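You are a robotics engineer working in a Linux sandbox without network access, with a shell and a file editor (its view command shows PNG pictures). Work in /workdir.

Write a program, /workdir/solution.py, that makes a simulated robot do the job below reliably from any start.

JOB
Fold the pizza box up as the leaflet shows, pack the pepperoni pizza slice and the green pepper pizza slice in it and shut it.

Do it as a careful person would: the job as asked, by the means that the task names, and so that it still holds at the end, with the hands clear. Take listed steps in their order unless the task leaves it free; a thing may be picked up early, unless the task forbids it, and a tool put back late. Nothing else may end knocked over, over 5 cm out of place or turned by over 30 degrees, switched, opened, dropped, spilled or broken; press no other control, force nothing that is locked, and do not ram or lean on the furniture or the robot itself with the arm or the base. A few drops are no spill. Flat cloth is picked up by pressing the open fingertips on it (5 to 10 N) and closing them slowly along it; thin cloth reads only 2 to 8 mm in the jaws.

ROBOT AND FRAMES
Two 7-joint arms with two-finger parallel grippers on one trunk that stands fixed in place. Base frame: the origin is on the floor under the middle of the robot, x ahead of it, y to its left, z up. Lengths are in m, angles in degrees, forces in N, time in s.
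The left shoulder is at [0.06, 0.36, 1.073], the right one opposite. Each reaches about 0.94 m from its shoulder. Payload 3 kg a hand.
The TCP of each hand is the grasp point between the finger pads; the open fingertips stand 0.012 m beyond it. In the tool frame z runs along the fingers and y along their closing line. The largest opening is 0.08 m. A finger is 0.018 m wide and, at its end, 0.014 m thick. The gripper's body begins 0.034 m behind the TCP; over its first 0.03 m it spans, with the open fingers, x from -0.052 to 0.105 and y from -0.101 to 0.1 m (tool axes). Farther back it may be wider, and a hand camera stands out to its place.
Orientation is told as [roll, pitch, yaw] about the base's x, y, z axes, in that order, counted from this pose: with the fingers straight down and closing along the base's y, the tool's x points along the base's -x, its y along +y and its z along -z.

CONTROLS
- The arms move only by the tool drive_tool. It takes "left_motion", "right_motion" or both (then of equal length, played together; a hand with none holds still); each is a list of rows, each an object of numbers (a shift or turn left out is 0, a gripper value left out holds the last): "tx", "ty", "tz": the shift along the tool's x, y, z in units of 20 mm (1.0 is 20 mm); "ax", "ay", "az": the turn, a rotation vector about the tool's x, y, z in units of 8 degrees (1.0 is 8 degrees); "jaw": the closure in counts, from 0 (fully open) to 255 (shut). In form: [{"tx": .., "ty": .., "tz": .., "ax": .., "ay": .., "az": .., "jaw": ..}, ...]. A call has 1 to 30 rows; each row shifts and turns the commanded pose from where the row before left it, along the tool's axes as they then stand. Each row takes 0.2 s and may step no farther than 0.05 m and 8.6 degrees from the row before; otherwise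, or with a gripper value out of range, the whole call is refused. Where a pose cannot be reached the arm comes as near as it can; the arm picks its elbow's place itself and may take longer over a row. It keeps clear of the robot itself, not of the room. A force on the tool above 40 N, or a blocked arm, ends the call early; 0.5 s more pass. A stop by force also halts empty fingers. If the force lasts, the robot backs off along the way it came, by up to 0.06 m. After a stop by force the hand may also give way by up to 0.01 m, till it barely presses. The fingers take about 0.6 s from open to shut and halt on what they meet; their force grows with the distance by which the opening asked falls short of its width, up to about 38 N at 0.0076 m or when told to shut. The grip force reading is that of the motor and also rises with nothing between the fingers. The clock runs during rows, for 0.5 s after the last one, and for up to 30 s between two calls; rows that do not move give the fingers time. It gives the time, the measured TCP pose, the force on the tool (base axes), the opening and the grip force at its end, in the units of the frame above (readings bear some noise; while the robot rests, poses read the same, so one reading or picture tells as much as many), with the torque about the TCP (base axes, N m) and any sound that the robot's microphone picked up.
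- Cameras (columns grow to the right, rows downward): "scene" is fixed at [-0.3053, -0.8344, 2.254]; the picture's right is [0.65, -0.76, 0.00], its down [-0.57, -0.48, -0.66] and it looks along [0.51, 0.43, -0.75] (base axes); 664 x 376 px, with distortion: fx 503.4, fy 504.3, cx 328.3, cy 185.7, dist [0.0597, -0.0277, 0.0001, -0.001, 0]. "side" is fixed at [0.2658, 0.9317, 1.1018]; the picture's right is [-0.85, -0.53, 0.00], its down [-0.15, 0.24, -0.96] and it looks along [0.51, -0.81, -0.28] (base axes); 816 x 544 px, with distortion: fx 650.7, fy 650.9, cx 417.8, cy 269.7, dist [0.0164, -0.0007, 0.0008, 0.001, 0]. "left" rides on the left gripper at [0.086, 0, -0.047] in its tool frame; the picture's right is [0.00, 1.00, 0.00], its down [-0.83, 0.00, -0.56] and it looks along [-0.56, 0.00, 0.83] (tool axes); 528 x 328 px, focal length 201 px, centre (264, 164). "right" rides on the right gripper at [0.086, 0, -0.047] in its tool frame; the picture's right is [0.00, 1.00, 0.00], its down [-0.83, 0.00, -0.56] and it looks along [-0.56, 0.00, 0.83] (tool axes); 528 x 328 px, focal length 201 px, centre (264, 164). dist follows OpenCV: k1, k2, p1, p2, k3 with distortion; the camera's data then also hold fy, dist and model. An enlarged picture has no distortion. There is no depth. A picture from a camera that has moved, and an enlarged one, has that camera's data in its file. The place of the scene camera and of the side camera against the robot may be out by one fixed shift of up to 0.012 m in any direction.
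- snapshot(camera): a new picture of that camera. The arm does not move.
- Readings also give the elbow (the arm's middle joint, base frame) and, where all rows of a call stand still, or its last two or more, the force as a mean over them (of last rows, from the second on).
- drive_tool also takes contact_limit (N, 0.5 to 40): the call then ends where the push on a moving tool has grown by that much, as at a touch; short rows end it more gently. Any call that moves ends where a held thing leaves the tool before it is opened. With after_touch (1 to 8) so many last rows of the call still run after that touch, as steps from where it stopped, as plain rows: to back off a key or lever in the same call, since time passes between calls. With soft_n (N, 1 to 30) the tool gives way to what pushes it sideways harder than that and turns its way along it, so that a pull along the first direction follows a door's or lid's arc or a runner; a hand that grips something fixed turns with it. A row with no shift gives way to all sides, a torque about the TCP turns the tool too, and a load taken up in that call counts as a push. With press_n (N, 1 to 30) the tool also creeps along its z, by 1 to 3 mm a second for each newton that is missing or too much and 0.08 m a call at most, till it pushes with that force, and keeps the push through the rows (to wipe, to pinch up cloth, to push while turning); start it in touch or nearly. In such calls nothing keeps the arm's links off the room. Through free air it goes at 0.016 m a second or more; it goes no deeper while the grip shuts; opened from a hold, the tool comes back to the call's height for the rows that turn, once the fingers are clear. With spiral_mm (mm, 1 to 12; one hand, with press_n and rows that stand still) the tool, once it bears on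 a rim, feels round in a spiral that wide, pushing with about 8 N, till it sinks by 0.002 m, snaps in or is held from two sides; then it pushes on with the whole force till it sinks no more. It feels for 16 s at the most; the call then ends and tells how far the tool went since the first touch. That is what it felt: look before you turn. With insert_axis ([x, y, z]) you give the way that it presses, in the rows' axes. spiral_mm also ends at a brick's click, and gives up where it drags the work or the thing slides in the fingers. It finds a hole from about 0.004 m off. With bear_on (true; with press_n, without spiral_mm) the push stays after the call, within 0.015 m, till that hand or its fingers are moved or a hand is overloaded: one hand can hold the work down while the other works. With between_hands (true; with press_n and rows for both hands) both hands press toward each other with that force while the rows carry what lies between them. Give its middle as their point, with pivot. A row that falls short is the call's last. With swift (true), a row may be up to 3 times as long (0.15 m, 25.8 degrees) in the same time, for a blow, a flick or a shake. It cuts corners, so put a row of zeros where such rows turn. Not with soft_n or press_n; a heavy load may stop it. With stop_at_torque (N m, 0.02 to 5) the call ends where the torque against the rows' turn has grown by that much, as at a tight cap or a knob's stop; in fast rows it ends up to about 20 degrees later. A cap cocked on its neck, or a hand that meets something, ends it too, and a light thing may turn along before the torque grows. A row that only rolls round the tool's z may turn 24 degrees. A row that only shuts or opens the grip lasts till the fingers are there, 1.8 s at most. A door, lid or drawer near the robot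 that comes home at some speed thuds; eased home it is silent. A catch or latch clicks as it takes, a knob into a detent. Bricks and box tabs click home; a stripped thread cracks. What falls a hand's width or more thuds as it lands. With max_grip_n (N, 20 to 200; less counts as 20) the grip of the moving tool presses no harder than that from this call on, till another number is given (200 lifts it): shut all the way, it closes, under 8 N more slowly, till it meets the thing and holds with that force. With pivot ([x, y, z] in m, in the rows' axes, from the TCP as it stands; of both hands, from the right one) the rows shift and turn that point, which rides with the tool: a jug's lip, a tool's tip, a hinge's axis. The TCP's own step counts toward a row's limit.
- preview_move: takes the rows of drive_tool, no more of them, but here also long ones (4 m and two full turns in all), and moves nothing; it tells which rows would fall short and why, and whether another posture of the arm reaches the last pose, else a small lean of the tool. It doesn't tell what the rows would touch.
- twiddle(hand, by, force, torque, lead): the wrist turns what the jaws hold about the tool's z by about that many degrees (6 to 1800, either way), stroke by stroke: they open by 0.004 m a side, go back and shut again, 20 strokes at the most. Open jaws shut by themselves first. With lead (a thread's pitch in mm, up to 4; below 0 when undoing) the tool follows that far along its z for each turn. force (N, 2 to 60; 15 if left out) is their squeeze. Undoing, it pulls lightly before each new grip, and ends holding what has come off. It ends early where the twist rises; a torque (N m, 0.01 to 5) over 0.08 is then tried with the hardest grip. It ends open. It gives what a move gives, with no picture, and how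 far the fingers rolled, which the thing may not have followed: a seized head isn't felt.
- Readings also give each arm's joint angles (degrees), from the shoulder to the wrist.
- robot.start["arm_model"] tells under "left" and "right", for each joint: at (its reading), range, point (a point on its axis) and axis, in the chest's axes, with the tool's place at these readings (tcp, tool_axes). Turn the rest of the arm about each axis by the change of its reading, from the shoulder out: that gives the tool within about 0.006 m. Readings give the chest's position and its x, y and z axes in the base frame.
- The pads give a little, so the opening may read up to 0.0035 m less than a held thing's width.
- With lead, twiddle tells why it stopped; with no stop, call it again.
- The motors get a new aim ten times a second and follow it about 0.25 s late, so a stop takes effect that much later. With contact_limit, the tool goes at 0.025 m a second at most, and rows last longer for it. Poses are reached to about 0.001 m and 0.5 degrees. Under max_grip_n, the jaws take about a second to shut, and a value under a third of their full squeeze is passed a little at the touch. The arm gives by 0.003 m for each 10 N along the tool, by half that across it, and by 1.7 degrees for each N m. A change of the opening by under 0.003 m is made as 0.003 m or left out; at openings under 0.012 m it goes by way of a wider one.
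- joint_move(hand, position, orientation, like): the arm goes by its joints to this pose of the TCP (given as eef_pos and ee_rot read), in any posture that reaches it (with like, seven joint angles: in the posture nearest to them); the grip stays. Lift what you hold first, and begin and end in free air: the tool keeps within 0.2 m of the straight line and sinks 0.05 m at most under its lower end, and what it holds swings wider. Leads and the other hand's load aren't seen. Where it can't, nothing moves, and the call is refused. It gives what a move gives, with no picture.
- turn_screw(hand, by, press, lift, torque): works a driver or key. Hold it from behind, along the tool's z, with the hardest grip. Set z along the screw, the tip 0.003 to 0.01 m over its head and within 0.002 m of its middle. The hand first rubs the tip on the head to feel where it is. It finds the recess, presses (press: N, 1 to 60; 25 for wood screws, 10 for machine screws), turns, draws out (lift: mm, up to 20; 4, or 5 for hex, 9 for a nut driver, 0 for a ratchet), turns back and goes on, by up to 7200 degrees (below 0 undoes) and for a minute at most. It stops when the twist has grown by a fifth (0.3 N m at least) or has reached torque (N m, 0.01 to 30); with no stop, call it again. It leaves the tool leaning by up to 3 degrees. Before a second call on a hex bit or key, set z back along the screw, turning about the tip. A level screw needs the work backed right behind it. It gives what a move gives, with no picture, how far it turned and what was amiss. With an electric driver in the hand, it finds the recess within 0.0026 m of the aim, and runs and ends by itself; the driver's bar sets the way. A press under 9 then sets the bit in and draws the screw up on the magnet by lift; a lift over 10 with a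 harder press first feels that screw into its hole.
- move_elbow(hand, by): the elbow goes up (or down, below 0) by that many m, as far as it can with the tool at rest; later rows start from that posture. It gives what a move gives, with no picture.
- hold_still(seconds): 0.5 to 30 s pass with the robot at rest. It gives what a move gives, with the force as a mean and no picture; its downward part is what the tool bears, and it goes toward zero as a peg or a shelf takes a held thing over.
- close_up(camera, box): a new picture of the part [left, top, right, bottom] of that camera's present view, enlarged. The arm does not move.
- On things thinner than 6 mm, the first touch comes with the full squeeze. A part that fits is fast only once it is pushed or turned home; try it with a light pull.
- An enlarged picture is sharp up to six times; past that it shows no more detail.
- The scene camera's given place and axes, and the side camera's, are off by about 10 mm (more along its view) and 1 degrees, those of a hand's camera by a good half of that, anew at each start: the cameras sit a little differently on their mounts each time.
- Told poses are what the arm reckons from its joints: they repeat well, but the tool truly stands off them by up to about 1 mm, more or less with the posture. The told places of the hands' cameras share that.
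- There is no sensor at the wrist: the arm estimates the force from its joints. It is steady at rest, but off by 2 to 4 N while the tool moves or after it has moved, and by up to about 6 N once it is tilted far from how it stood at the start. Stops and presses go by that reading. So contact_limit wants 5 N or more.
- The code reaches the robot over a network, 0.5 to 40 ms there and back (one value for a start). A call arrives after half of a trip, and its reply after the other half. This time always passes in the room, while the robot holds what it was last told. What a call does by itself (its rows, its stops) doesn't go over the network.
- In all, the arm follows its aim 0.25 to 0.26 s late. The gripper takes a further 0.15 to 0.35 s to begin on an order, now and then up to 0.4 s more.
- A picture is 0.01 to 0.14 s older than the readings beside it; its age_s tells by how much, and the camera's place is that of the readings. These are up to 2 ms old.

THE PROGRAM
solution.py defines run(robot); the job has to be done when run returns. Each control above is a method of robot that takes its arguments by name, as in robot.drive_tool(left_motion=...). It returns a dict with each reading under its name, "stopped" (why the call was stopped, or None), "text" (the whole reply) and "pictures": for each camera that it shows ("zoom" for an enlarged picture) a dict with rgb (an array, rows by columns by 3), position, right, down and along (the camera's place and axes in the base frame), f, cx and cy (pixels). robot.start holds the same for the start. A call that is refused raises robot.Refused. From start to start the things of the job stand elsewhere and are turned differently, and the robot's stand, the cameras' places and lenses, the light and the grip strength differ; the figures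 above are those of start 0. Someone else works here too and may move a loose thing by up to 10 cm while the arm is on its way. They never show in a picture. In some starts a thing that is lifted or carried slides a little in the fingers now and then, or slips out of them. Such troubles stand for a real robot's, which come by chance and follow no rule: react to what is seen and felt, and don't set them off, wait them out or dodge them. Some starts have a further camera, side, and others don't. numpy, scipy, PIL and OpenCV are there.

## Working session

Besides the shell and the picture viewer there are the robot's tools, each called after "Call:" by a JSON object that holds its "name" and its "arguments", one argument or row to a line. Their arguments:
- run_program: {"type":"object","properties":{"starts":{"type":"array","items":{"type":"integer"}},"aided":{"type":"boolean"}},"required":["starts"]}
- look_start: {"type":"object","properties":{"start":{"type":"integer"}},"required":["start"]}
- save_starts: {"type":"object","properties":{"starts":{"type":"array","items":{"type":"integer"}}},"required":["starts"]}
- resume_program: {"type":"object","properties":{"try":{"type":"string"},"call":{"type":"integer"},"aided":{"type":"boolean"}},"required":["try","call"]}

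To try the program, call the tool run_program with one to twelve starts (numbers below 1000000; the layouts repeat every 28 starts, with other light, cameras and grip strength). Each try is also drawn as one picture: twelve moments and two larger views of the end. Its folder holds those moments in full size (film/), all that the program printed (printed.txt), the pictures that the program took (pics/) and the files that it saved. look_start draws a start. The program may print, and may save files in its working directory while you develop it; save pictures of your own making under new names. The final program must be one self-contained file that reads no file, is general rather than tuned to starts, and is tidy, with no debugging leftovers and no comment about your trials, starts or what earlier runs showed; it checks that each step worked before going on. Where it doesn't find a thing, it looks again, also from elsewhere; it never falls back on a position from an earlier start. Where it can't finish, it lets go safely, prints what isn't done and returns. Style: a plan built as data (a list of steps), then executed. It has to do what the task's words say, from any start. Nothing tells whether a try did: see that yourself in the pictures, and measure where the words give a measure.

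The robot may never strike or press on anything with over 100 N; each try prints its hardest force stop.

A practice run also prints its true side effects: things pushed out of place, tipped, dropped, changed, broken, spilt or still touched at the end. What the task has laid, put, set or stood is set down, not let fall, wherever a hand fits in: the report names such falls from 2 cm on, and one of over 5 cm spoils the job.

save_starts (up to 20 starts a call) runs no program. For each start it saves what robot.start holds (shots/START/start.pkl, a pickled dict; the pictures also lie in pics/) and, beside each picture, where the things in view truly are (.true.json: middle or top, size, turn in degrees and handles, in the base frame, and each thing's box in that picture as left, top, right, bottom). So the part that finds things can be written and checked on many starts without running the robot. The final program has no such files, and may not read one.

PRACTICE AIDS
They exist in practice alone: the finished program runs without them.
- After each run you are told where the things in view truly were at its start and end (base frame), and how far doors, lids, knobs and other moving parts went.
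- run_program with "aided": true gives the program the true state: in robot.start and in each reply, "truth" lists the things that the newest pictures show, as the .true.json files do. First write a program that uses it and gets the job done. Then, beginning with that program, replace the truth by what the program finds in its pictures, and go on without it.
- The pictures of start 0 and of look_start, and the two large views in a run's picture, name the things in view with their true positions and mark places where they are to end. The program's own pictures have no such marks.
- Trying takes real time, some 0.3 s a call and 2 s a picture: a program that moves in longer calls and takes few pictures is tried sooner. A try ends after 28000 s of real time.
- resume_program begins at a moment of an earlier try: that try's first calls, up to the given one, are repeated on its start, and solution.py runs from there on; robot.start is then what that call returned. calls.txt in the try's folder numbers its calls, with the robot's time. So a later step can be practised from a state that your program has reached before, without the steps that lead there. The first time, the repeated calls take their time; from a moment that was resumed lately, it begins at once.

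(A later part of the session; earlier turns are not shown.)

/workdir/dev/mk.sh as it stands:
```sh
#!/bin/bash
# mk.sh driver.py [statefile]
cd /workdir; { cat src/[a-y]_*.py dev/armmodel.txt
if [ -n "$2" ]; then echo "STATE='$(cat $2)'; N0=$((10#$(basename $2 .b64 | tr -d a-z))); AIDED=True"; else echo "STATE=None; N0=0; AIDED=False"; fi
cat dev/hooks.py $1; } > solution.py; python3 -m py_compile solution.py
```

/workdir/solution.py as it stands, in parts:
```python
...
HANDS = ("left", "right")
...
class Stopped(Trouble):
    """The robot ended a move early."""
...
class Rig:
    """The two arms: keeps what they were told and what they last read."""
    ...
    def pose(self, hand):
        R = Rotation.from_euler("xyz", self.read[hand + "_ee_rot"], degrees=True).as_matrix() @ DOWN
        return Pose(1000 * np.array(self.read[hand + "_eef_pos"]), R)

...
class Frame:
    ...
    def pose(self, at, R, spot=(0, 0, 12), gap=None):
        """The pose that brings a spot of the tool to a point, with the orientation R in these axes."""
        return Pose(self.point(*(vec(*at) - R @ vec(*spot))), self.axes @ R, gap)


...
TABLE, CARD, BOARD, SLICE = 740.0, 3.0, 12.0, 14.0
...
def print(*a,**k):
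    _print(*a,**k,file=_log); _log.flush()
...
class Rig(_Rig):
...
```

Call:
{"name": "run_program", "arguments": {
  "starts": [1020,1022,1024,1026,1029,1030,1031,1008,1010,1014],
  "aided": true
}}

```text
start 1020: the program ran to its end; ended at 1156 s after 558 calls; force stops 0; side effects: none; picture: runs/135_start1020/film.png
truly, at the start (base frame, m): pizza box middle [0.723, 0.166, 0.741], turned -1.0 degrees; pepperoni pizza slice middle [0.71, -0.19, 0.761], turned 144.0 degrees; pizza box inside top [0.723, 0.168, 0.743], turned -1.0 degrees; green pepper pizza slice middle [0.609, -0.314, 0.761], turned 139.0 degrees; pizza box left back ear middle [0.609, 0.288, 0.741], turned to 0.0 degrees (shut 90.0, open 0.0); pizza box left side middle [0.607, 0.168, 0.741], turned to 0.0 degrees (shut 90.0, open 0.0); pizza box left lid wing middle [0.621, 0.407, 0.741], turned to 0.0 degrees (shut 90.0, open 0.0); pizza box back wall middle [0.725, 0.287, 0.741], turned to -0.0 degrees (shut 90.0, open 0.0); serving board middle [0.659, -0.252, 0.746], turned 141.0 degrees; pizza box left front ear middle [0.605, 0.046, 0.741], turned to -0.0 degrees (shut 90.0, open 0.0); pizza box lid middle [0.727, 0.402, 0.741], turned to 0.0 degrees (shut 90.0, open 0.0); pizza box front wall middle [0.721, 0.045, 0.741], turned to -0.0 degrees (shut 90.0, open 0.0); pizza box inner wall middle [0.72, -0.009, 0.741], turned to 0.0 degrees (shut 90.0, open 0.0); pizza box wall top middle [0.72, 0.018, 0.741], turned to -0.0 degrees (shut 90.0, open 0.0); pizza box right back ear middle [0.84, 0.284, 0.741], turned to 0.0 degrees (shut 90.0, open 0.0); pizza box right side middle [0.838, 0.164, 0.741], turned to 0.0 degrees (shut 90.0, open 0.0)
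truly, at the end (base frame, m): pizza box middle [0.63, 0.089, 0.741], turned 86.0 degrees; pepperoni pizza slice middle [0.663, 0.084, 0.752], turned 176.0 degrees; pizza box inside top [0.628, 0.089, 0.743], turned 86.0 degrees; green pepper pizza slice middle [0.584, 0.091, 0.752], turned 176.0 degrees
truly, parts that move: pizza box left back ear turns from 90 (shut) to 0 (open) degrees: 0 at the start, -12.3 to 144.6 on the way, 89.4 at the end; pizza box left side turns from 90 (shut) to 0 (open) degrees: 0 at the start, 0 to 141.8 on the way, 89.4 at the end; pizza box left lid wing turns from 90 (shut) to 0 (open) degrees: 0 at the start, -0.1 to 99.3 on the way, 87.6 at the end; pizza box back wall turns from 90 (shut) to 0 (open) degrees: -0 at the start, -0.2 to 90.5 on the way, 87.9 at the end; pizza box left front ear turns from 90 (shut) to 0 (open) degrees: -0 at the start, -12 to 147.9 on the way, 89.6 at the end; pizza box lid turns from 90 (shut) to 0 (open) degrees: 0 at the start, -1.4 to 90.1 on the way, 90.1 at the end; pizza box front wall turns from 90 (shut) to 0 (open) degrees: -0 at the start, -0.1 to 90.9 on the way, 89.5 at the end; pizza box inner wall turns from 90 (shut) to 0 (open) degrees: 0 at the start, 0 to 110.6 on the way, 98.9 at the end

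start 1022: the program ran to its end; ended at 1163 s after 571 calls; force stops 1, the hardest at 40 N; side effects: none; picture: runs/135_start1022/film.png
truly, at the start (base frame, m): pizza box middle [0.616, 0.098, 0.741], turned 18.0 degrees; pepperoni pizza slice middle [0.901, -0.168, 0.761], turned 141.0 degrees; pizza box inside top [0.615, 0.1, 0.743], turned 18.0 degrees; green pepper pizza slice middle [0.793, -0.286, 0.761], turned 136.0 degrees; pizza box back wall middle [0.58, 0.214, 0.741], turned to -0.0 degrees (shut 90.0, open 0.0); pizza box right back ear middle [0.69, 0.248, 0.741], turned to 0.0 degrees (shut 90.0, open 0.0); pizza box lid middle [0.545, 0.324, 0.741], turned to 0.0 degrees (shut 90.0, open 0.0); pizza box right lid wing middle [0.645, 0.359, 0.741], turned to 0.0 degrees (shut 90.0, open 0.0); pizza box left back ear middle [0.47, 0.178, 0.741], turned to 0.0 degrees (shut 90.0, open 0.0); pizza box left lid wing middle [0.443, 0.295, 0.741], turned to 0.0 degrees (shut 90.0, open 0.0); pizza box right side middle [0.726, 0.133, 0.741], turned to 0.0 degrees (shut 90.0, open 0.0); pizza box left side middle [0.506, 0.064, 0.741], turned to 0.0 degrees (shut 90.0, open 0.0); pizza box lid flap middle [0.511, 0.43, 0.741], turned to 0.0 degrees (shut 90.0, open 0.0); pizza box front wall middle [0.652, -0.017, 0.741], turned to -0.0 degrees (shut 90.0, open 0.0); pizza box right front ear middle [0.763, 0.016, 0.741], turned to -0.0 degrees (shut 90.0, open 0.0); pizza box wall top middle [0.661, -0.043, 0.741], turned to -0.0 degrees (shut 90.0, open 0.0)
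truly, at the end (base frame, m): pizza box middle [0.635, 0.087, 0.741], turned 86.0 degrees; pepperoni pizza slice middle [0.666, 0.083, 0.752], turned 176.0 degrees; pizza box inside top [0.633, 0.087, 0.743], turned 86.0 degrees; green pepper pizza slice middle [0.59, 0.088, 0.752], turned 176.0 degrees
truly, parts that move: pizza box back wall turns from 90 (shut) to 0 (open) degrees: -0 at the start, -0.2 to 90.5 on the way, 87.1 at the end; pizza box right back ear turns from 90 (shut) to 0 (open) degrees: 0 at the start, -10.9 to 143.7 on the way, 89.4 at the end; pizza box lid turns from 90 (shut) to 0 (open) degrees: 0 at the start, -1.9 to 90.3 on the way, 90.3 at the end; pizza box right lid wing turns from 90 (shut) to 0 (open) degrees: 0 at the start, 0 to 98.6 on the way, 87.6 at the end; pizza box left back ear turns from 90 (shut) to 0 (open) degrees: 0 at the start, -9.2 to 142.4 on the way, 89.4 at the end; pizza box left lid wing turns from 90 (shut) to 0 (open) degrees: 0 at the start, 0 to 98.9 on the way, 87.6 at the end; pizza box right side turns from 90 (shut) to 0 (open) degrees: 0 at the start, 0 to 139.8 on the way, 89.3 at the end; pizza box left side turns from 90 (shut) to 0 (open) degrees: 0 at the start, 0 to 138.9 on the way, 89.4 at the end

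start 1024: the program ran to its end; ended at 1255 s after 607 calls; force stops 1, the hardest at 40 N; side effects: none; picture: runs/135_start1024/film.png
truly, at the start (base frame, m): pizza box middle [0.57, 0.302, 0.741], turned -8.0 degrees; pepperoni pizza slice middle [0.789, -0.085, 0.761], turned 75.0 degrees; pizza box inside top [0.571, 0.303, 0.743], turned -8.0 degrees; green pepper pizza slice middle [0.637, -0.034, 0.761], turned 70.0 degrees; serving board middle [0.713, -0.059, 0.746], turned 72.0 degrees; pizza box left side middle [0.456, 0.317, 0.741], turned to 0.0 degrees (shut 90.0, open 0.0); pizza box left front ear middle [0.439, 0.196, 0.741], turned to -0.0 degrees (shut 90.0, open 0.0); pizza box front wall middle [0.554, 0.182, 0.741], turned to -0.0 degrees (shut 90.0, open 0.0); pizza box wall top middle [0.55, 0.155, 0.741], turned to -0.0 degrees (shut 90.0, open 0.0); pizza box left back ear middle [0.473, 0.436, 0.741], turned to 0.0 degrees (shut 90.0, open 0.0); pizza box inner wall middle [0.546, 0.128, 0.741], turned to 0.0 degrees (shut 90.0, open 0.0); pizza box back wall middle [0.587, 0.421, 0.741], turned to -0.0 degrees (shut 90.0, open 0.0); pizza box right side middle [0.685, 0.286, 0.741], turned to 0.0 degrees (shut 90.0, open 0.0); pizza box right front ear middle [0.668, 0.164, 0.741], turned to -0.0 degrees (shut 90.0, open 0.0); pizza box right back ear middle [0.701, 0.405, 0.741], turned to 0.0 degrees (shut 90.0, open 0.0); pizza box left lid wing middle [0.498, 0.553, 0.741], turned to 0.0 degrees (shut 90.0, open 0.0)
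truly, at the end (base frame, m): pizza box middle [0.543, 0.209, 0.741], turned 90.0 degrees; pepperoni pizza slice middle [0.576, 0.207, 0.752], turned 180.0 degrees; pizza box inside top [0.541, 0.209, 0.743], turned 90.0 degrees; green pepper pizza slice middle [0.495, 0.205, 0.752], turned 180.0 degrees; pizza box right back ear middle [0.45, 0.275, 0.766], turned to 89.4 degrees (shut 90.0, open 0.0); pizza box right lid wing middle [0.541, 0.297, 0.774], turned to 87.6 degrees (shut 90.0, open 0.0); pizza box right side middle [0.544, 0.301, 0.766], turned to 89.3 degrees (shut 90.0, open 0.0); pizza box lid middle [0.536, 0.209, 0.793], turned to 89.9 degrees (shut 90.0, open 0.0); pizza box back wall middle [0.446, 0.21, 0.766], turned to 87.9 degrees (shut 90.0, open 0.0)
truly, parts that move: pizza box left side turns from 90 (shut) to 0 (open) degrees: 0 at the start, 0 to 139.4 on the way, 89.5 at the end; pizza box left front ear turns from 90 (shut) to 0 (open) degrees: -0 at the start, -10.1 to 146.8 on the way, 89.6 at the end; pizza box front wall turns from 90 (shut) to 0 (open) degrees: -0 at the start, -0.1 to 90.7 on the way, 89.6 at the end; pizza box wall top turns from 90 (shut) to 0 (open) degrees: -0 at the start, -0 to 80 on the way, 77.2 at the end; pizza box left back ear turns from 90 (shut) to 0 (open) degrees: 0 at the start, -10.1 to 144 on the way, 89.4 at the end; pizza box inner wall turns from 90 (shut) to 0 (open) degrees: 0 at the start, 0 to 121.3 on the way, 101.7 at the end; pizza box back wall turns from 90 (shut) to 0 (open) degrees: -0 at the start, -0.3 to 90.6 on the way, 87.9 at the end; pizza box right side turns from 90 (shut) to 0 (open) degrees: 0 at the start, 0 to 140.4 on the way, 89.3 at the end

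start 1026: the program ran to its end; ended at 1210 s after 600 calls; force stops 1, the hardest at 40 N; side effects: none; picture: runs/135_start1026/film.png
truly, at the start (base frame, m): pizza box middle [0.653, 0.084, 0.741], turned -8.0 degrees; pepperoni pizza slice middle [0.705, -0.428, 0.761], turned 20.0 degrees; pizza box inside top [0.653, 0.085, 0.743], turned -8.0 degrees; green pepper pizza slice middle [0.658, -0.275, 0.761], turned 15.0 degrees; pizza box left side middle [0.538, 0.1, 0.741], turned to 0.0 degrees (shut 90.0, open 0.0); pizza box left front ear middle [0.521, -0.021, 0.741], turned to -0.0 degrees (shut 90.0, open 0.0); pizza box left back ear middle [0.556, 0.219, 0.741], turned to 0.0 degrees (shut 90.0, open 0.0); serving board middle [0.681, -0.351, 0.746], turned 17.0 degrees; pizza box front wall middle [0.635, -0.036, 0.741], turned to -0.0 degrees (shut 90.0, open 0.0); pizza box wall top middle [0.631, -0.063, 0.741], turned to -0.0 degrees (shut 90.0, open 0.0); pizza box inner wall middle [0.628, -0.09, 0.741], turned to 0.0 degrees (shut 90.0, open 0.0); pizza box back wall middle [0.67, 0.203, 0.741], turned to -0.0 degrees (shut 90.0, open 0.0); pizza box left lid wing middle [0.583, 0.336, 0.741], turned to 0.0 degrees (shut 90.0, open 0.0); pizza box right side middle [0.767, 0.067, 0.741], turned to 0.0 degrees (shut 90.0, open 0.0); pizza box right front ear middle [0.75, -0.054, 0.741], turned to -0.0 degrees (shut 90.0, open 0.0); pizza box lid middle [0.687, 0.317, 0.741], turned to 0.0 degrees (shut 90.0, open 0.0)
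truly, at the end (base frame, m): pizza box middle [0.651, 0.057, 0.741], turned 85.0 degrees; pepperoni pizza slice middle [0.683, 0.053, 0.752], turned -4.0 degrees; pizza box inside top [0.65, 0.057, 0.743], turned 85.0 degrees; green pepper pizza slice middle [0.606, 0.056, 0.752], turned -4.0 degrees
truly, parts that move: pizza box left side turns from 90 (shut) to 0 (open) degrees: 0 at the start, 0 to 138.9 on the way, 89.4 at the end; pizza box left front ear turns from 90 (shut) to 0 (open) degrees: -0 at the start, -9.2 to 146.7 on the way, 89.6 at the end; pizza box left back ear turns from 90 (shut) to 0 (open) degrees: 0 at the start, -9.2 to 144.6 on the way, 89.4 at the end; pizza box front wall turns from 90 (shut) to 0 (open) degrees: -0 at the start, -0.1 to 90.8 on the way, 89.6 at the end; pizza box wall top turns from 90 (shut) to 0 (open) degrees: -0 at the start, -0 to 85.6 on the way, 77.4 at the end; pizza box inner wall turns from 90 (shut) to 0 (open) degrees: 0 at the start, 0 to 120.5 on the way, 101.5 at the end; pizza box back wall turns from 90 (shut) to 0 (open) degrees: -0 at the start, -0.2 to 90.5 on the way, 87.6 at the end; pizza box left lid wing turns from 90 (shut) to 0 (open) degrees: 0 at the start, 0 to 99.4 on the way, 87.6 at the end

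start 1029: the program ran to its end; ended at 1303 s after 643 calls; force stops 1, the hardest at 40 N; side effects: none; picture: runs/135_start1029/film.png
truly, at the start (base frame, m): pizza box middle [0.644, 0.249, 0.741], turned 3.0 degrees; pepperoni pizza slice middle [0.862, -0.058, 0.761], turned 175.0 degrees; pizza box inside top [0.644, 0.251, 0.743], turned 3.0 degrees; green pepper pizza slice middle [0.839, -0.216, 0.761], turned 170.0 degrees; pizza box left side middle [0.529, 0.242, 0.741], turned to 0.0 degrees (shut 90.0, open 0.0); pizza box left back ear middle [0.522, 0.363, 0.741], turned to 0.0 degrees (shut 90.0, open 0.0); pizza box left front ear middle [0.536, 0.12, 0.741], turned to -0.0 degrees (shut 90.0, open 0.0); pizza box back wall middle [0.638, 0.369, 0.741], turned to -0.0 degrees (shut 90.0, open 0.0); pizza box front wall middle [0.651, 0.128, 0.741], turned to -0.0 degrees (shut 90.0, open 0.0); pizza box wall top middle [0.652, 0.101, 0.741], turned to -0.0 degrees (shut 90.0, open 0.0); pizza box left lid wing middle [0.525, 0.482, 0.741], turned to 0.0 degrees (shut 90.0, open 0.0); pizza box inner wall middle [0.654, 0.074, 0.741], turned to 0.0 degrees (shut 90.0, open 0.0); pizza box lid middle [0.631, 0.485, 0.741], turned to 0.0 degrees (shut 90.0, open 0.0); pizza box right side middle [0.76, 0.255, 0.741], turned to 0.0 degrees (shut 90.0, open 0.0); pizza box right back ear middle [0.753, 0.375, 0.741], turned to 0.0 degrees (shut 90.0, open 0.0); pizza box right front ear middle [0.766, 0.133, 0.741], turned to -0.0 degrees (shut 90.0, open 0.0)
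truly, at the end (base frame, m): pizza box middle [0.634, 0.088, 0.741], turned 86.0 degrees; pepperoni pizza slice middle [0.665, 0.083, 0.752], turned 176.0 degrees; pizza box inside top [0.632, 0.088, 0.743], turned 86.0 degrees; green pepper pizza slice middle [0.589, 0.09, 0.752], turned 176.0 degrees
truly, parts that move: pizza box left side turns from 90 (shut) to 0 (open) degrees: 0 at the start, 0 to 141.8 on the way, 89.5 at the end; pizza box left back ear turns from 90 (shut) to 0 (open) degrees: 0 at the start, -16 to 142.8 on the way, 89.4 at the end; pizza box left front ear turns from 90 (shut) to 0 (open) degrees: -0 at the start, -16 to 146.4 on the way, 89.6 at the end; pizza box back wall turns from 90 (shut) to 0 (open) degrees: -0 at the start, -0.5 to 90.5 on the way, 87.5 at the end; pizza box front wall turns from 90 (shut) to 0 (open) degrees: -0 at the start, -0.1 to 90.6 on the way, 89.5 at the end; pizza box wall top turns from 90 (shut) to 0 (open) degrees: -0 at the start, -0 to 81.3 on the way, 79.2 at the end; pizza box left lid wing turns from 90 (shut) to 0 (open) degrees: 0 at the start, 0 to 99.2 on the way, 87.6 at the end; pizza box inner wall turns from 90 (shut) to 0 (open) degrees: 0 at the start, 0 to 120.9 on the way, 99.8 at the end

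start 1030: the program ran to its end; ended at 1183 s after 565 calls; force stops 0; side effects: none; picture: runs/135_start1030/film.png
truly, at the start (base frame, m): pizza box middle [0.682, 0.236, 0.741], turned 4.0 degrees; pepperoni pizza slice middle [0.621, -0.101, 0.761], turned -136.0 degrees; pizza box inside top [0.681, 0.237, 0.743], turned 4.0 degrees; green pepper pizza slice middle [0.727, -0.221, 0.761], turned -141.0 degrees; pizza box left back ear middle [0.559, 0.348, 0.741], turned to 0.0 degrees (shut 90.0, open 0.0); pizza box left lid wing middle [0.561, 0.468, 0.741], turned to 0.0 degrees (shut 90.0, open 0.0); pizza box left side middle [0.566, 0.228, 0.741], turned to 0.0 degrees (shut 90.0, open 0.0); pizza box back wall middle [0.674, 0.356, 0.741], turned to -0.0 degrees (shut 90.0, open 0.0); pizza box lid middle [0.667, 0.472, 0.741], turned to 0.0 degrees (shut 90.0, open 0.0); pizza box left front ear middle [0.574, 0.106, 0.741], turned to -0.0 degrees (shut 90.0, open 0.0); serving board middle [0.674, -0.161, 0.746], turned -139.0 degrees; pizza box lid flap middle [0.66, 0.582, 0.741], turned to 0.0 degrees (shut 90.0, open 0.0); pizza box right back ear middle [0.789, 0.363, 0.741], turned to 0.0 degrees (shut 90.0, open 0.0); pizza box right lid wing middle [0.772, 0.481, 0.741], turned to 0.0 degrees (shut 90.0, open 0.0); pizza box front wall middle [0.689, 0.115, 0.741], turned to -0.0 degrees (shut 90.0, open 0.0); pizza box right side middle [0.797, 0.243, 0.741], turned to 0.0 degrees (shut 90.0, open 0.0)
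truly, at the end (base frame, m): pizza box middle [0.577, 0.164, 0.741], turned 83.0 degrees; pepperoni pizza slice middle [0.532, 0.166, 0.752], turned -7.0 degrees; pizza box inside top [0.576, 0.164, 0.743], turned 83.0 degrees; green pepper pizza slice middle [0.611, 0.156, 0.752], turned 173.0 degrees; pizza box right back ear middle [0.493, 0.24, 0.766], turned to 89.4 degrees (shut 90.0, open 0.0); pizza box right lid wing middle [0.585, 0.251, 0.774], turned to 87.6 degrees (shut 90.0, open 0.0)
truly, parts that move: pizza box left back ear turns from 90 (shut) to 0 (open) degrees: 0 at the start, -9.7 to 144.3 on the way, 89.4 at the end; pizza box left lid wing turns from 90 (shut) to 0 (open) degrees: 0 at the start, 0 to 98.8 on the way, 87.6 at the end; pizza box left side turns from 90 (shut) to 0 (open) degrees: 0 at the start, 0 to 139.2 on the way, 89.4 at the end; pizza box back wall turns from 90 (shut) to 0 (open) degrees: -0 at the start, -0.3 to 90.5 on the way, 87.3 at the end; pizza box lid turns from 90 (shut) to 0 (open) degrees: 0 at the start, -2.1 to 90.8 on the way, 90.8 at the end; pizza box left front ear turns from 90 (shut) to 0 (open) degrees: -0 at the start, -9.7 to 144.9 on the way, 89.6 at the end; pizza box lid flap turns from 90 (shut) to 0 (open) degrees: 0 at the start, -0.4 to 112.1 on the way, 88.5 at the end; pizza box right back ear turns from 90 (shut) to 0 (open) degrees: 0 at the start, -12 to 142.9 on the way, 89.4 at the end

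start 1031: the program ran to its end; ended at 1213 s after 598 calls; force stops 0; side effects: none; picture: runs/135_start1031/film.png
truly, at the start (base frame, m): pizza box middle [0.7, 0.11, 0.741], turned -7.0 degrees; pepperoni pizza slice middle [0.913, -0.218, 0.761], turned 90.0 degrees; pizza box inside top [0.7, 0.112, 0.743], turned -7.0 degrees; green pepper pizza slice middle [0.753, -0.211, 0.761], turned 85.0 degrees; pizza box left back ear middle [0.601, 0.244, 0.741], turned to 0.0 degrees (shut 90.0, open 0.0); pizza box left side middle [0.585, 0.125, 0.741], turned to 0.0 degrees (shut 90.0, open 0.0); pizza box left lid wing middle [0.626, 0.361, 0.741], turned to 0.0 degrees (shut 90.0, open 0.0); pizza box left front ear middle [0.569, 0.004, 0.741], turned to -0.0 degrees (shut 90.0, open 0.0); pizza box back wall middle [0.716, 0.23, 0.741], turned to -0.0 degrees (shut 90.0, open 0.0); pizza box lid middle [0.731, 0.344, 0.741], turned to 0.0 degrees (shut 90.0, open 0.0); pizza box front wall middle [0.684, -0.01, 0.741], turned to -0.0 degrees (shut 90.0, open 0.0); pizza box wall top middle [0.681, -0.037, 0.741], turned to -0.0 degrees (shut 90.0, open 0.0); pizza box inner wall middle [0.677, -0.063, 0.741], turned to 0.0 degrees (shut 90.0, open 0.0); pizza box right back ear middle [0.83, 0.214, 0.741], turned to 0.0 degrees (shut 90.0, open 0.0); pizza box right side middle [0.815, 0.095, 0.741], turned to 0.0 degrees (shut 90.0, open 0.0); pizza box lid flap middle [0.745, 0.454, 0.741], turned to 0.0 degrees (shut 90.0, open 0.0)
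truly, at the end (base frame, m): pizza box middle [0.631, 0.089, 0.741], turned 86.0 degrees; pepperoni pizza slice middle [0.663, 0.085, 0.752], turned 176.0 degrees; pizza box inside top [0.629, 0.089, 0.743], turned 86.0 degrees; green pepper pizza slice middle [0.586, 0.089, 0.752], turned 176.0 degrees
truly, parts that move: pizza box left back ear turns from 90 (shut) to 0 (open) degrees: 0 at the start, -8.8 to 143.5 on the way, 89.5 at the end; pizza box left side turns from 90 (shut) to 0 (open) degrees: 0 at the start, 0 to 138.8 on the way, 89.4 at the end; pizza box left lid wing turns from 90 (shut) to 0 (open) degrees: 0 at the start, -0.1 to 99.1 on the way, 87.6 at the end; pizza box left front ear turns from 90 (shut) to 0 (open) degrees: -0 at the start, -8.9 to 147 on the way, 89.6 at the end; pizza box back wall turns from 90 (shut) to 0 (open) degrees: -0 at the start, -0.7 to 90.5 on the way, 88.2 at the end; pizza box lid turns from 90 (shut) to 0 (open) degrees: 0 at the start, -1.5 to 89.7 on the way, 89.7 at the end; pizza box front wall turns from 90 (shut) to 0 (open) degrees: -0 at the start, -0 to 90.7 on the way, 89.5 at the end; pizza box wall top turns from 90 (shut) to 0 (open) degrees: -0 at the start, -0 to 95 on the way, 80.3 at the end

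start 1008: the program ran to its end; ended at 1157 s after 554 calls; force stops 0; side effects: none; picture: runs/135_start1008/film.png
truly, at the start (base frame, m): pizza box middle [0.713, 0.284, 0.741], turned -180.0 degrees; pepperoni pizza slice middle [0.77, -0.177, 0.761], turned 80.0 degrees; pizza box inside top [0.713, 0.282, 0.743], turned -180.0 degrees; green pepper pizza slice middle [0.614, -0.141, 0.761], turned 75.0 degrees; pizza box right side middle [0.598, 0.284, 0.741], turned to 0.0 degrees (shut 90.0, open 0.0); pizza box right back ear middle [0.598, 0.164, 0.741], turned to 0.0 degrees (shut 90.0, open 0.0); pizza box right front ear middle [0.597, 0.406, 0.741], turned to -0.0 degrees (shut 90.0, open 0.0); serving board middle [0.692, -0.159, 0.746], turned 77.0 degrees; pizza box right lid wing middle [0.608, 0.044, 0.741], turned to 0.0 degrees (shut 90.0, open 0.0); pizza box back wall middle [0.713, 0.163, 0.741], turned to -0.0 degrees (shut 90.0, open 0.0); pizza box front wall middle [0.713, 0.405, 0.741], turned to -0.0 degrees (shut 90.0, open 0.0); pizza box lid flap middle [0.714, -0.063, 0.741], turned to 0.0 degrees (shut 90.0, open 0.0); pizza box wall top middle [0.713, 0.432, 0.741], turned to -0.0 degrees (shut 90.0, open 0.0); pizza box inner wall middle [0.713, 0.459, 0.741], turned to 0.0 degrees (shut 90.0, open 0.0); pizza box lid middle [0.714, 0.048, 0.741], turned to 0.0 degrees (shut 90.0, open 0.0); pizza box left side middle [0.829, 0.284, 0.741], turned to 0.0 degrees (shut 90.0, open 0.0)
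truly, at the end (base frame, m): pizza box middle [0.641, 0.11, 0.741], turned 85.0 degrees; pepperoni pizza slice middle [0.673, 0.105, 0.752], turned 175.0 degrees; pizza box inside top [0.639, 0.11, 0.743], turned 85.0 degrees; green pepper pizza slice middle [0.596, 0.113, 0.752], turned 174.0 degrees
truly, parts that move: pizza box right side turns from 90 (shut) to 0 (open) degrees: 0 at the start, 0 to 137.7 on the way, 89.5 at the end; pizza box right back ear turns from 90 (shut) to 0 (open) degrees: 0 at the start, -6.5 to 141.9 on the way, 89.5 at the end; pizza box right front ear turns from 90 (shut) to 0 (open) degrees: -0 at the start, -6.5 to 145 on the way, 89.6 at the end; pizza box right lid wing turns from 90 (shut) to 0 (open) degrees: 0 at the start, 0 to 99 on the way, 87.7 at the end; pizza box back wall turns from 90 (shut) to 0 (open) degrees: -0 at the start, -0.2 to 90.5 on the way, 88.5 at the end; pizza box front wall turns from 90 (shut) to 0 (open) degrees: -0 at the start, -0.4 to 90.7 on the way, 89.5 at the end; pizza box lid flap turns from 90 (shut) to 0 (open) degrees: 0 at the start, -0.2 to 112.7 on the way, 90 at the end; pizza box wall top turns from 90 (shut) to 0 (open) degrees: -0 at the start, -0 to 96.5 on the way, 81.2 at the end

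start 1010: the program ran to its end; ended at 1108 s after 538 calls; force stops 0; side effects: none; picture: runs/135_start1010/film.png
truly, at the start (base frame, m): pizza box middle [0.731, 0.214, 0.741], turned -8.0 degrees; pepperoni pizza slice middle [0.679, -0.252, 0.761], turned -72.0 degrees; pizza box inside top [0.732, 0.215, 0.743], turned -8.0 degrees; green pepper pizza slice middle [0.833, -0.209, 0.761], turned -77.0 degrees; pizza box left side middle [0.617, 0.229, 0.741], turned to 0.0 degrees (shut 90.0, open 0.0); serving board middle [0.756, -0.231, 0.746], turned -75.0 degrees; pizza box left front ear middle [0.6, 0.108, 0.741], turned to -0.0 degrees (shut 90.0, open 0.0); pizza box left back ear middle [0.633, 0.348, 0.741], turned to 0.0 degrees (shut 90.0, open 0.0); pizza box inner wall middle [0.708, 0.04, 0.741], turned to 0.0 degrees (shut 90.0, open 0.0); pizza box front wall middle [0.715, 0.094, 0.741], turned to -0.0 degrees (shut 90.0, open 0.0); pizza box wall top middle [0.712, 0.067, 0.741], turned to -0.0 degrees (shut 90.0, open 0.0); pizza box back wall middle [0.747, 0.333, 0.741], turned to -0.0 degrees (shut 90.0, open 0.0); pizza box left lid wing middle [0.658, 0.465, 0.741], turned to 0.0 degrees (shut 90.0, open 0.0)
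truly, at the end (base frame, m): pizza box middle [0.655, 0.056, 0.741], turned 86.0 degrees; pepperoni pizza slice middle [0.609, 0.055, 0.752], turned -4.0 degrees; pizza box inside top [0.653, 0.056, 0.743], turned 86.0 degrees; green pepper pizza slice middle [0.687, 0.051, 0.752], turned -4.0 degrees
truly, parts that move: pizza box left side turns from 90 (shut) to 0 (open) degrees: 0 at the start, 0 to 139.8 on the way, 89.4 at the end; pizza box left front ear turns from 90 (shut) to 0 (open) degrees: -0 at the start, -11 to 147.1 on the way, 89.6 at the end; pizza box left back ear turns from 90 (shut) to 0 (open) degrees: 0 at the start, -10.9 to 143.3 on the way, 89.5 at the end; pizza box inner wall turns from 90 (shut) to 0 (open) degrees: 0 at the start, 0 to 111.8 on the way, 98.9 at the end; pizza box front wall turns from 90 (shut) to 0 (open) degrees: -0 at the start, -0 to 90.8 on the way, 89.5 at the end; pizza box wall top turns from 90 (shut) to 0 (open) degrees: -0 at the start, -0 to 95.5 on the way, 80.1 at the end; pizza box back wall turns from 90 (shut) to 0 (open) degrees: -0 at the start, -0.5 to 90.5 on the way, 88.2 at the end; pizza box left lid wing turns from 90 (shut) to 0 (open) degrees: 0 at the start, -0.2 to 99.1 on the way, 87.6 at the end

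start 1014: the program ran to its end; ended at 1280 s after 616 calls; force stops 0; side effects: none; picture: runs/135_start1014/film.png
truly, at the start (base frame, m): pizza box middle [0.691, 0.119, 0.741], turned 36.0 degrees; pepperoni pizza slice middle [0.704, -0.26, 0.761], turned -46.0 degrees; pizza box inside top [0.69, 0.121, 0.743], turned 36.0 degrees; green pepper pizza slice middle [0.825, -0.156, 0.761], turned -51.0 degrees; pizza box back wall middle [0.619, 0.217, 0.741], turned to -0.0 degrees (shut 90.0, open 0.0); pizza box lid middle [0.551, 0.31, 0.741], turned to -0.0 degrees (shut 90.0, open 0.0); serving board middle [0.764, -0.208, 0.746], turned -49.0 degrees; pizza box left back ear middle [0.526, 0.148, 0.741], turned to 0.0 degrees (shut 90.0, open 0.0); pizza box left lid wing middle [0.464, 0.25, 0.741], turned to 0.0 degrees (shut 90.0, open 0.0); pizza box right back ear middle [0.713, 0.285, 0.741], turned to 0.0 degrees (shut 90.0, open 0.0); pizza box right lid wing middle [0.635, 0.375, 0.741], turned to 0.0 degrees (shut 90.0, open 0.0); pizza box left front ear middle [0.669, -0.048, 0.741], turned to -0.0 degrees (shut 90.0, open 0.0); pizza box left side middle [0.597, 0.051, 0.741], turned to 0.0 degrees (shut 90.0, open 0.0); pizza box lid flap middle [0.486, 0.4, 0.741], turned to 0.0 degrees (shut 90.0, open 0.0); pizza box right side middle [0.784, 0.188, 0.741], turned to 0.0 degrees (shut 90.0, open 0.0); pizza box front wall middle [0.762, 0.022, 0.741], turned to -0.0 degrees (shut 90.0, open 0.0)
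truly, at the end (base frame, m): pizza box middle [0.627, 0.087, 0.741], turned 87.0 degrees; pepperoni pizza slice middle [0.581, 0.087, 0.752], turned -3.0 degrees; pizza box inside top [0.626, 0.087, 0.743], turned 87.0 degrees; green pepper pizza slice middle [0.66, 0.083, 0.752], turned -3.0 degrees
truly, parts that move: pizza box back wall turns from 90 (shut) to 0 (open) degrees: -0 at the start, -0.7 to 90.6 on the way, 88.2 at the end; pizza box lid turns from 90 (shut) to 0 (open) degrees: -0 at the start, -2 to 89.6 on the way, 89.6 at the end; pizza box left back ear turns from 90 (shut) to 0 (open) degrees: 0 at the start, -9.7 to 144.4 on the way, 89.5 at the end; pizza box left lid wing turns from 90 (shut) to 0 (open) degrees: 0 at the start, 0 to 99.4 on the way, 87.7 at the end; pizza box right back ear turns from 90 (shut) to 0 (open) degrees: 0 at the start, -12.7 to 142.1 on the way, 89.5 at the end; pizza box right lid wing turns from 90 (shut) to 0 (open) degrees: 0 at the start, 0 to 99 on the way, 87.7 at the end; pizza box left front ear turns from 90 (shut) to 0 (open) degrees: -0 at the start, -9.7 to 146.3 on the way, 89.6 at the end; pizza box left side turns from 90 (shut) to 0 (open) degrees: 0 at the start, 0 to 139.2 on the way, 89.5 at the end
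```

```bash
cd /workdir && for d in runs/135_start*; do echo "== ${d##*start}: $(grep -E '^(INJECT|Could not|Not done|The box is|LOST|CRASH|While)' $d/log.txt | grep -v 'injected' | sed -e 's/INJECT //; s/stopped in row/row/; s/the force on the tool passed its limit at/F/; s/(the readings.*//' | cut -c1-110 | tr '\n' ';')"; done
```

```text
== 1008: 127 leave 1126 5/8;The box is folded, packed and shut.;
== 1010: 125 leave 1123 7/12;The box is folded, packed and shut.;
== 1014: 64 leave 1123 2/10;147 go 1115 1/3;276 fold_ears 1254 6/18;323 lift_front 1310 19/20;548 tuck_wings 1526 1/3;571 shut_lid 1563 7/8;The box is folded, packed and shut.;
== 1020: 87 leave 1126 3/8;132 leave 1123 9/12;491 tuck_wings 1521 2/23;The box is folded, packed and shut.;
== 1022: 149 go 1115 1/6;While backing off: row 3 (left hand): F 40 N ;526 shut_lid 1565 2/7;The box is folded, packed and shut.;
== 1024: Could not fold up the other side: row 2 (left hand): F 40 N ;284 curl_front 1333 9/27;361 take 919 2/6;The box is folded, packed and shut.;
== 1026: 86 leave 1123 9/24;Could not fold up the other side: row 2 (left hand): F 40 N ;330 tip 1402 2/33;The box is folded, packed and shut.;
== 1029: Could not fold up one side: row 1 (left hand): F 40 N ;105 leave 1123 11/24;176 leave 1126 2/8;309 lock_front 1349 4/6;602 shut_lid 1559 3/5;The box is folded, packed and shut.;
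== 1030: 23 seat 1091 2/3;499 tuck_wings 1521 21/22;The box is folded, packed and shut.;
== 1031: 32 go 1115 1/3;151 seat 1091 3/8;300 lift_front 1303 4/11;The box is folded, packed and shut.;
```

```bash
cd /workdir && for s in 1024 1026 1029; do n=$(grep -m1 "force on the tool passed  *\[\|^STOP.*force" runs/135_start$s/log.txt | awk '{print $2}'); grep -B3 -m1 "^STOP.*force" runs/135_start$s/log.txt | cut -c1-170; sed -n "$((n-14)),$((n))p" runs/135_start$s/calls.txt | awk '{printf "%s:%s:%s ", $1,$2,substr($4,1,1)}'; echo; done; cat src/e_side.py | cut -c1-200
```

```text
LOOK 112 l [596. 299.  -7.] moved 5.6 err [-0.9 -0.6  0.1] [100   1] Lbear=-4 Lside=84 Rside=16 | Lside=82 Rside=16
MERIT [-50.  75.  46.  64.]
LOOK 136 l [581. 301.  -7.] moved 15.1 err [-0.9 -0.9  0.2] [77  1] Lbear=-4 Lside=83 Rside=38 | Lside=82 Rside=38
STOP 147 drive_tool stopped in row 2 (left hand): the force on the tool passed i [(array([-0., -1.,  2.]), 60.1)]
133:255.9:h 134:258.4:d 135:260.6:d 136:260.6:s 137:263.0:d 138:264.3:d 139:266.4:d 140:267.6:d 141:268.3:d 142:269.5:d 143:271.9:d 144:272.6:d 145:274.4:d 146:276.1:d 147:277.0:d 
LOOK 98 l [692.  79.  -7.] moved 0.7 err [-0.1 -0.3  0.1] [101   1] Lside=84 | Lside=82
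LOOK 110 l [650.  70.  -3.] moved 0.6 err [0.2 0.3 0. ] [70  1] Lbear=-2 Lside=84 | Lside=82
LOOK 113 l [650.  70.  -3.] moved 0.1 err [0.1 0.4 0. ] [85  0] Lside=84 | Lside=82
STOP 122 drive_tool stopped in row 2 (left hand): the force on the tool passed i [(array([-0.,  3.,  2.]), 75.4)]
108:216.7:d 109:218.0:d 110:218.0:s 111:219.5:j 112:220.9:d 113:220.9:s 114:222.6:d 115:223.7:d 116:225.8:d 117:227.2:d 118:227.9:d 119:229.5:d 120:232.6:d 121:233.3:d 122:234.3:d 
STATE 19 fold up one side
JOINT 20 left 7 [-28.  22.  34. 128. -20.  36. 114.]
LOOK 21 l [646. 249.   3.] moved 0.3 err [1.1 0.3 0.1] [131   0]  | 
STOP 30 drive_tool stopped in row 1 (left hand): the force on the tool passed i [(array([-0.,  0., -1.]), 78.0)]
16:57.4:d 17:57.4:s 18:59.8:d 19:59.8:s 20:64.5:j 21:64.5:s 22:66.0:d 23:67.1:d 24:69.0:d 25:70.1:d 26:70.8:d 27:72.3:d 28:74.7:d 29:75.4:d 30:76.2:d 


HEEL = vec(-45.5, 1.8)
CREEP = 20.0  # The closing toe pushes the blank along under the heel by about this much.


class Straddle:
    """The jaws across a side's crease: the inner finger, the heel, holds the base down while the outer one, the toe, folds."""

    def __init__(self, cell, hand, s, v, yaw):
        self.cell, self.rig, self.hand, self.s, self.v, self.yaw = cell, cell.rig, hand, s, v, yaw
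        self.true, self.offset, self.last = None, 0 * Z, vec(-1.7, 80)

    def pose(self, tilt, gap=80.0, box=None):
        box = box or self.cell.box
        crease = Frame(box.point(self.s * 91.5, self.v, 0), box.yaw + 90 * (1 - self.s))
        lift = np.interp(tilt, (0, 5), (CARD - HEEL[1] - 14 * sin(min(tilt, 0)), 0))
        return crease.pose((HEEL[0], 0, HEEL[1] + lift), grip(self.yaw, (V, -tilt)), (0, np.sign(self.yaw) * (gap / 2 + 14), 12))

    def stroke(self):
        return self.hand, [self.pose(0, 80, LOCAL), self.pose(26, 17, LOCAL)]

    def eye(self):
        """A place from which the side's edge shows against the table at any angle."""
        return self.pose(0).shifted(self.cell.box.way(-60 * self.s, 0, 115), 80)

    def tips(self):
        """Where the toe's pad and the heel's outer corner are, outward from the crease and up."""
        pose, gap = self.rig.pose(self.hand), self.rig.gap(self.hand)
        tips = [self.cell.box.local(pose.p + pose.R @ vec(0, -np.sign(self.yaw) * y, 12)) for y in (gap / 2, -gap / 2 - 14)]
        return [vec(self.s * tip[0] - 91.5, tip[2]) for tip in tips]

    def seat(self, gap, press):
        """Comes down on the base with this opening. Fully open, the toe first nudges the blank along so that it is sure to touch the edge."""
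        cell, rig, hand, nudge = self.cell, self.rig, self.hand, gap >= 80
        out = cell.box.way(self.s, 0, 0)
        rig.move(hand, self.pose(-1.1).shifted(65 * Z), step=25)
        rise = rig.touch(hand, self.pose(-1.1).shifted(5 * nudge * out))
        rig.shift(hand, rig.give(hand, 6 * Z) + 2 * Z, step=2)
        true = rig.settle(hand, self.pose(-2.7).shifted(5 * nudge * out + (rise + 1.5) * Z))
        if nudge:
            rig.shift(hand, -8.5 * out, step=2)
            cell.box = Frame(cell.box.origin + out * (self.tips()[0][0] - 48), cell.box.yaw)
        else:
            rig.play({hand: [true(self.pose(-2.7, gap)).shifted((rise + 1.5) * Z, gap)] * 3})
        rig.move(hand, *(true(self.pose(-1.7, gap)).shifted(rise * Z + rig.give(hand, -each * Z)) for each in (4, press)), step=1.5)
        self.true = rig.settle(hand, Pose(rig.pose(hand).p, self.pose(-1.7).R))
        self.offset, self.last = rig.pose(hand).p - self.pose(-1.7, gap).p, vec(-1.7, gap)
        note(cell, hand, "pressed", self.tips())

    def roll(self, steps):
        """The way over the heel through steps of tilt, expected opening and asked opening."""
        path = []
        for tilt, gap, ask in steps:
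            path += [self.true(self.pose(*(self.last + (vec(tilt, gap) - self.last) * k))).shifted(self.offset, ask) for k in (0.2, 0.8, 1)]
            self.last = vec(tilt, gap)
        return path

    def go(self, steps, press):
        rig, hand = self.rig, self.hand
        self.offset = self.offset + rig.give(hand, Z * np.clip(rig.force(hand)[2] - press, -8, 8) * 0.7)
        rig.play({hand: self.roll(steps)})
        note(self.cell, hand, "%.0f %.0f %.0f" % tuple(steps[-1]), self.tips())

    def leave(self, steps):
        """Lifts the heel, which would jam as the jaws open, and lets the side spring back gently."""
        rig, hand = self.rig, self.hand
        lift = rig.pose(hand).p - rig.aim[hand].p + 3.5 * Z
        self.offset = self.offset + lift
        rig.play({hand: rig.line(hand, [rig.aim[hand].shifted(lift)], 4) + self.roll(steps)})
        note(self.cell, hand, "eased", self.tips())
        gap = max(steps[-1][2], 66)
        rig.move(hand, self.pose(15, gap).shifted(14 * Z, gap), self.pose(0).shifted(75 * Z, 80), self.eye(), step=20)


def by_edge(angle, start, short):
    """Tilt, opening and asked opening with which the toe carries the side's edge along from the angle at which it met it."""
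    edge, up = vec(48 * cos(angle), 0.8 + 48 * sin(angle)) - HEEL, np.clip(48 * sin(start) - 1, 0, 16)
    tilt = np.degrees(np.arctan2(edge[1], edge[0]) - np.arcsin(up / np.linalg.norm(edge))) - np.interp(angle - start, (0, 10), (1.1, 0))
    gap = min(np.sqrt(edge @ edge - up * up) - 14, 80)
    return tilt, gap, gap - short


def by_face(angle, short, heel=HEEL):
    """Tilt, opening and asked opening with which the toe bears on the side's outer face."""
    tilt = np.interp(angle, (30, 40, 50, 60, 75, 90, 143), (-1, 3, 7, 11, 16, 20, 26))
    face = np.outer(np.arange(0, 48.1, 0.25), (cos(angle), sin(angle))) + (1.5 * sin(angle), 1.5 - 1.5 * cos(angle)) - heel
    across, up = face @ (cos(tilt), sin(tilt)), face @ (-sin(tilt), cos(tilt))
    gap = (across - 0.4 * np.maximum(up - 17, 0))[up > -1].max() - 14
    return tilt, gap, gap - short


def lift_side(cell, jaws, name):
    """Carries a flat or low side up by its edge, so that the toe can get under it afterwards."""
    rig, start = cell.rig, cell.angle(name)
    flat, short = start < 6, 4.0
    top, press = (38, 24) if flat else (min(start + 52, 70), 19)
    jaws.seat(80 if flat else min(by_edge(start, start, 0)[1], 76.5), press)
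    for angle in [start, start + 3, *np.linspace(start + 8, top, int(top - start) // 5)]:
        jaws.go([by_edge(angle, start, short)], press)
        firm = 11 - (0.1 if flat else 0.25) * angle
        short = np.clip(short + np.clip((firm - rig.squeeze(jaws.hand)) / 4.5, -1.5, 1.8), 2, 8)
    rig.wait(7)
    cell.folds[name] = 0.5 * top
    jaws.leave([by_edge(top - 8, start, 0), by_edge(top - 16, start, -4)])


def close_side(cell, jaws, name, over=143.0, press=17):
    """Closes the jaws on a raised side till it is well past upright, and holds it there so that it springs back to upright."""
    angles = np.arange(min(cell.angle(name), 38), over + 0.1, 0.5)
    gaps = np.array([by_face(angle, 0)[1] for angle in angles])
    steps = [by_face(np.interp(-gap, -gaps, angles), 1.5) for gap in np.linspace(76, gaps[-1], 17)]
    jaws.seat(min(steps[0][1] + 2, 76.5), press)
    for k in range(0, len(steps), 2):
        jaws.go(steps[k:k + 2], press)
    jaws.go([(*steps[-1][:2], steps[-1][1] - 5.5)], press)
    cell.rig.wait(8)
    note(cell, jaws.hand, "held", jaws.tips())
    cell.folds[name] = 0.585 * over
    jaws.leave([(tilt, gap, gap) for tilt, gap, _ in steps[-2:-9:-1]])
    cell.box = Frame(cell.box.point(-jaws.s * CREEP, 0, 0), cell.box.yaw)


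def straddles(cell, yaws):
    """The ways to take a side that is not folded yet, the one that has been begun first."""
    todo = [s for s in SIDES if cell.angle(SIDES[s] + " side") < UPRIGHT]
    begun = [s for s in todo if cell.angle(SIDES[s] + " side") > 6]
    return [Straddle(cell, "left", s, -50 * np.sign(yaw), yaw) for s in begun or todo for yaw in yaws]


def side_strokes(cell):
    return [jaws.stroke() for jaws in straddles(cell, (-90,))]


def fold_side(cell):
    """Folds up the side that is easiest to get at, in as many goes as it takes."""
    yaw = min((-90, 90), key=lambda each: abs(wrap(cell.box.yaw + each + 70)))
    jaws = min(straddles(cell, (yaw,)), key=lambda each: hand_strain(cell, lie(cell.box)[None], [each.stroke()]) + each.pose(0).p[0] / 100)
    name = SIDES[jaws.s] + " side"
    cell.aside(other(jaws.hand))
    cell.travel(jaws.hand, jaws.eye(), [jaws.pose(0), jaws.pose(26, 17)])
    cell.look(jaws.hand)
    for _ in range(4):
        before = cell.angle(name)
        (lift_side if before < 24 else close_side)(cell, jaws, name)
        cell.look(jaws.hand, {name: 8.0}, [{name: before}, {name: (before + cell.angle(name)) / 2}])
        if cell.angle(name) >= UPRIGHT:
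            return
```

```bash
cd /workdir && cat > dev/y07.py <<'E'
import inspect as _insp
RNG=None; NOW=[None]; LEFT={}; SEED=2
ROWS={'fold in':110,'roll':170,'raise':100,'bend':100,'swing':100,'shut':70}
_begin=begin
def begin(cell,step):
    global RNG
    RNG=RNG or np.random.default_rng(SEED+int(abs(cell.rig.pose('left').p[0]*100)))
    w=step.words; n=next((v for k,v in ROWS.items() if w.startswith(k)),None)
    if n and w not in LEFT: LEFT[w]=int(RNG.uniform(0.15,1)*n)
    NOW[:]=[w]; _begin(cell,step)
_play=Rig.play
def play(s,paths,*o):
    w=NOW[0]
    names=[f.function for f in _insp.stack(0)[1:9]]
    if LEFT.get(w,0)>0 and not {'retreat','travel','relocate','arrange'}&set(names):
        n=max(map(len,paths.values()))
        for k in range(1,min(n,31)):
            if min(p[min(k,len(p)-1)].p[2] for p in paths.values())<TABLE+260:
                LEFT[w]-=1
                if LEFT[w]==0:
                    _play(s,{h:p[:k] for h,p in paths.items()},*o)
                    f=next(f for f in _insp.stack(0)[1:] if f.function not in('move','shift','jaws','play','touch'))
                    print('INJECT',s.n,f.function,f.lineno,'%d/%d'%(k,n)); s.aim={h:s.pose(h) for h in HANDS}
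                    raise Stopped('injected')
    return _play(s,paths,*o)
Rig.play=play
E
dev/mk.sh dev/y07.py; cp solution.py /tmp/sol_y07.py
```

```text
(no output)
```

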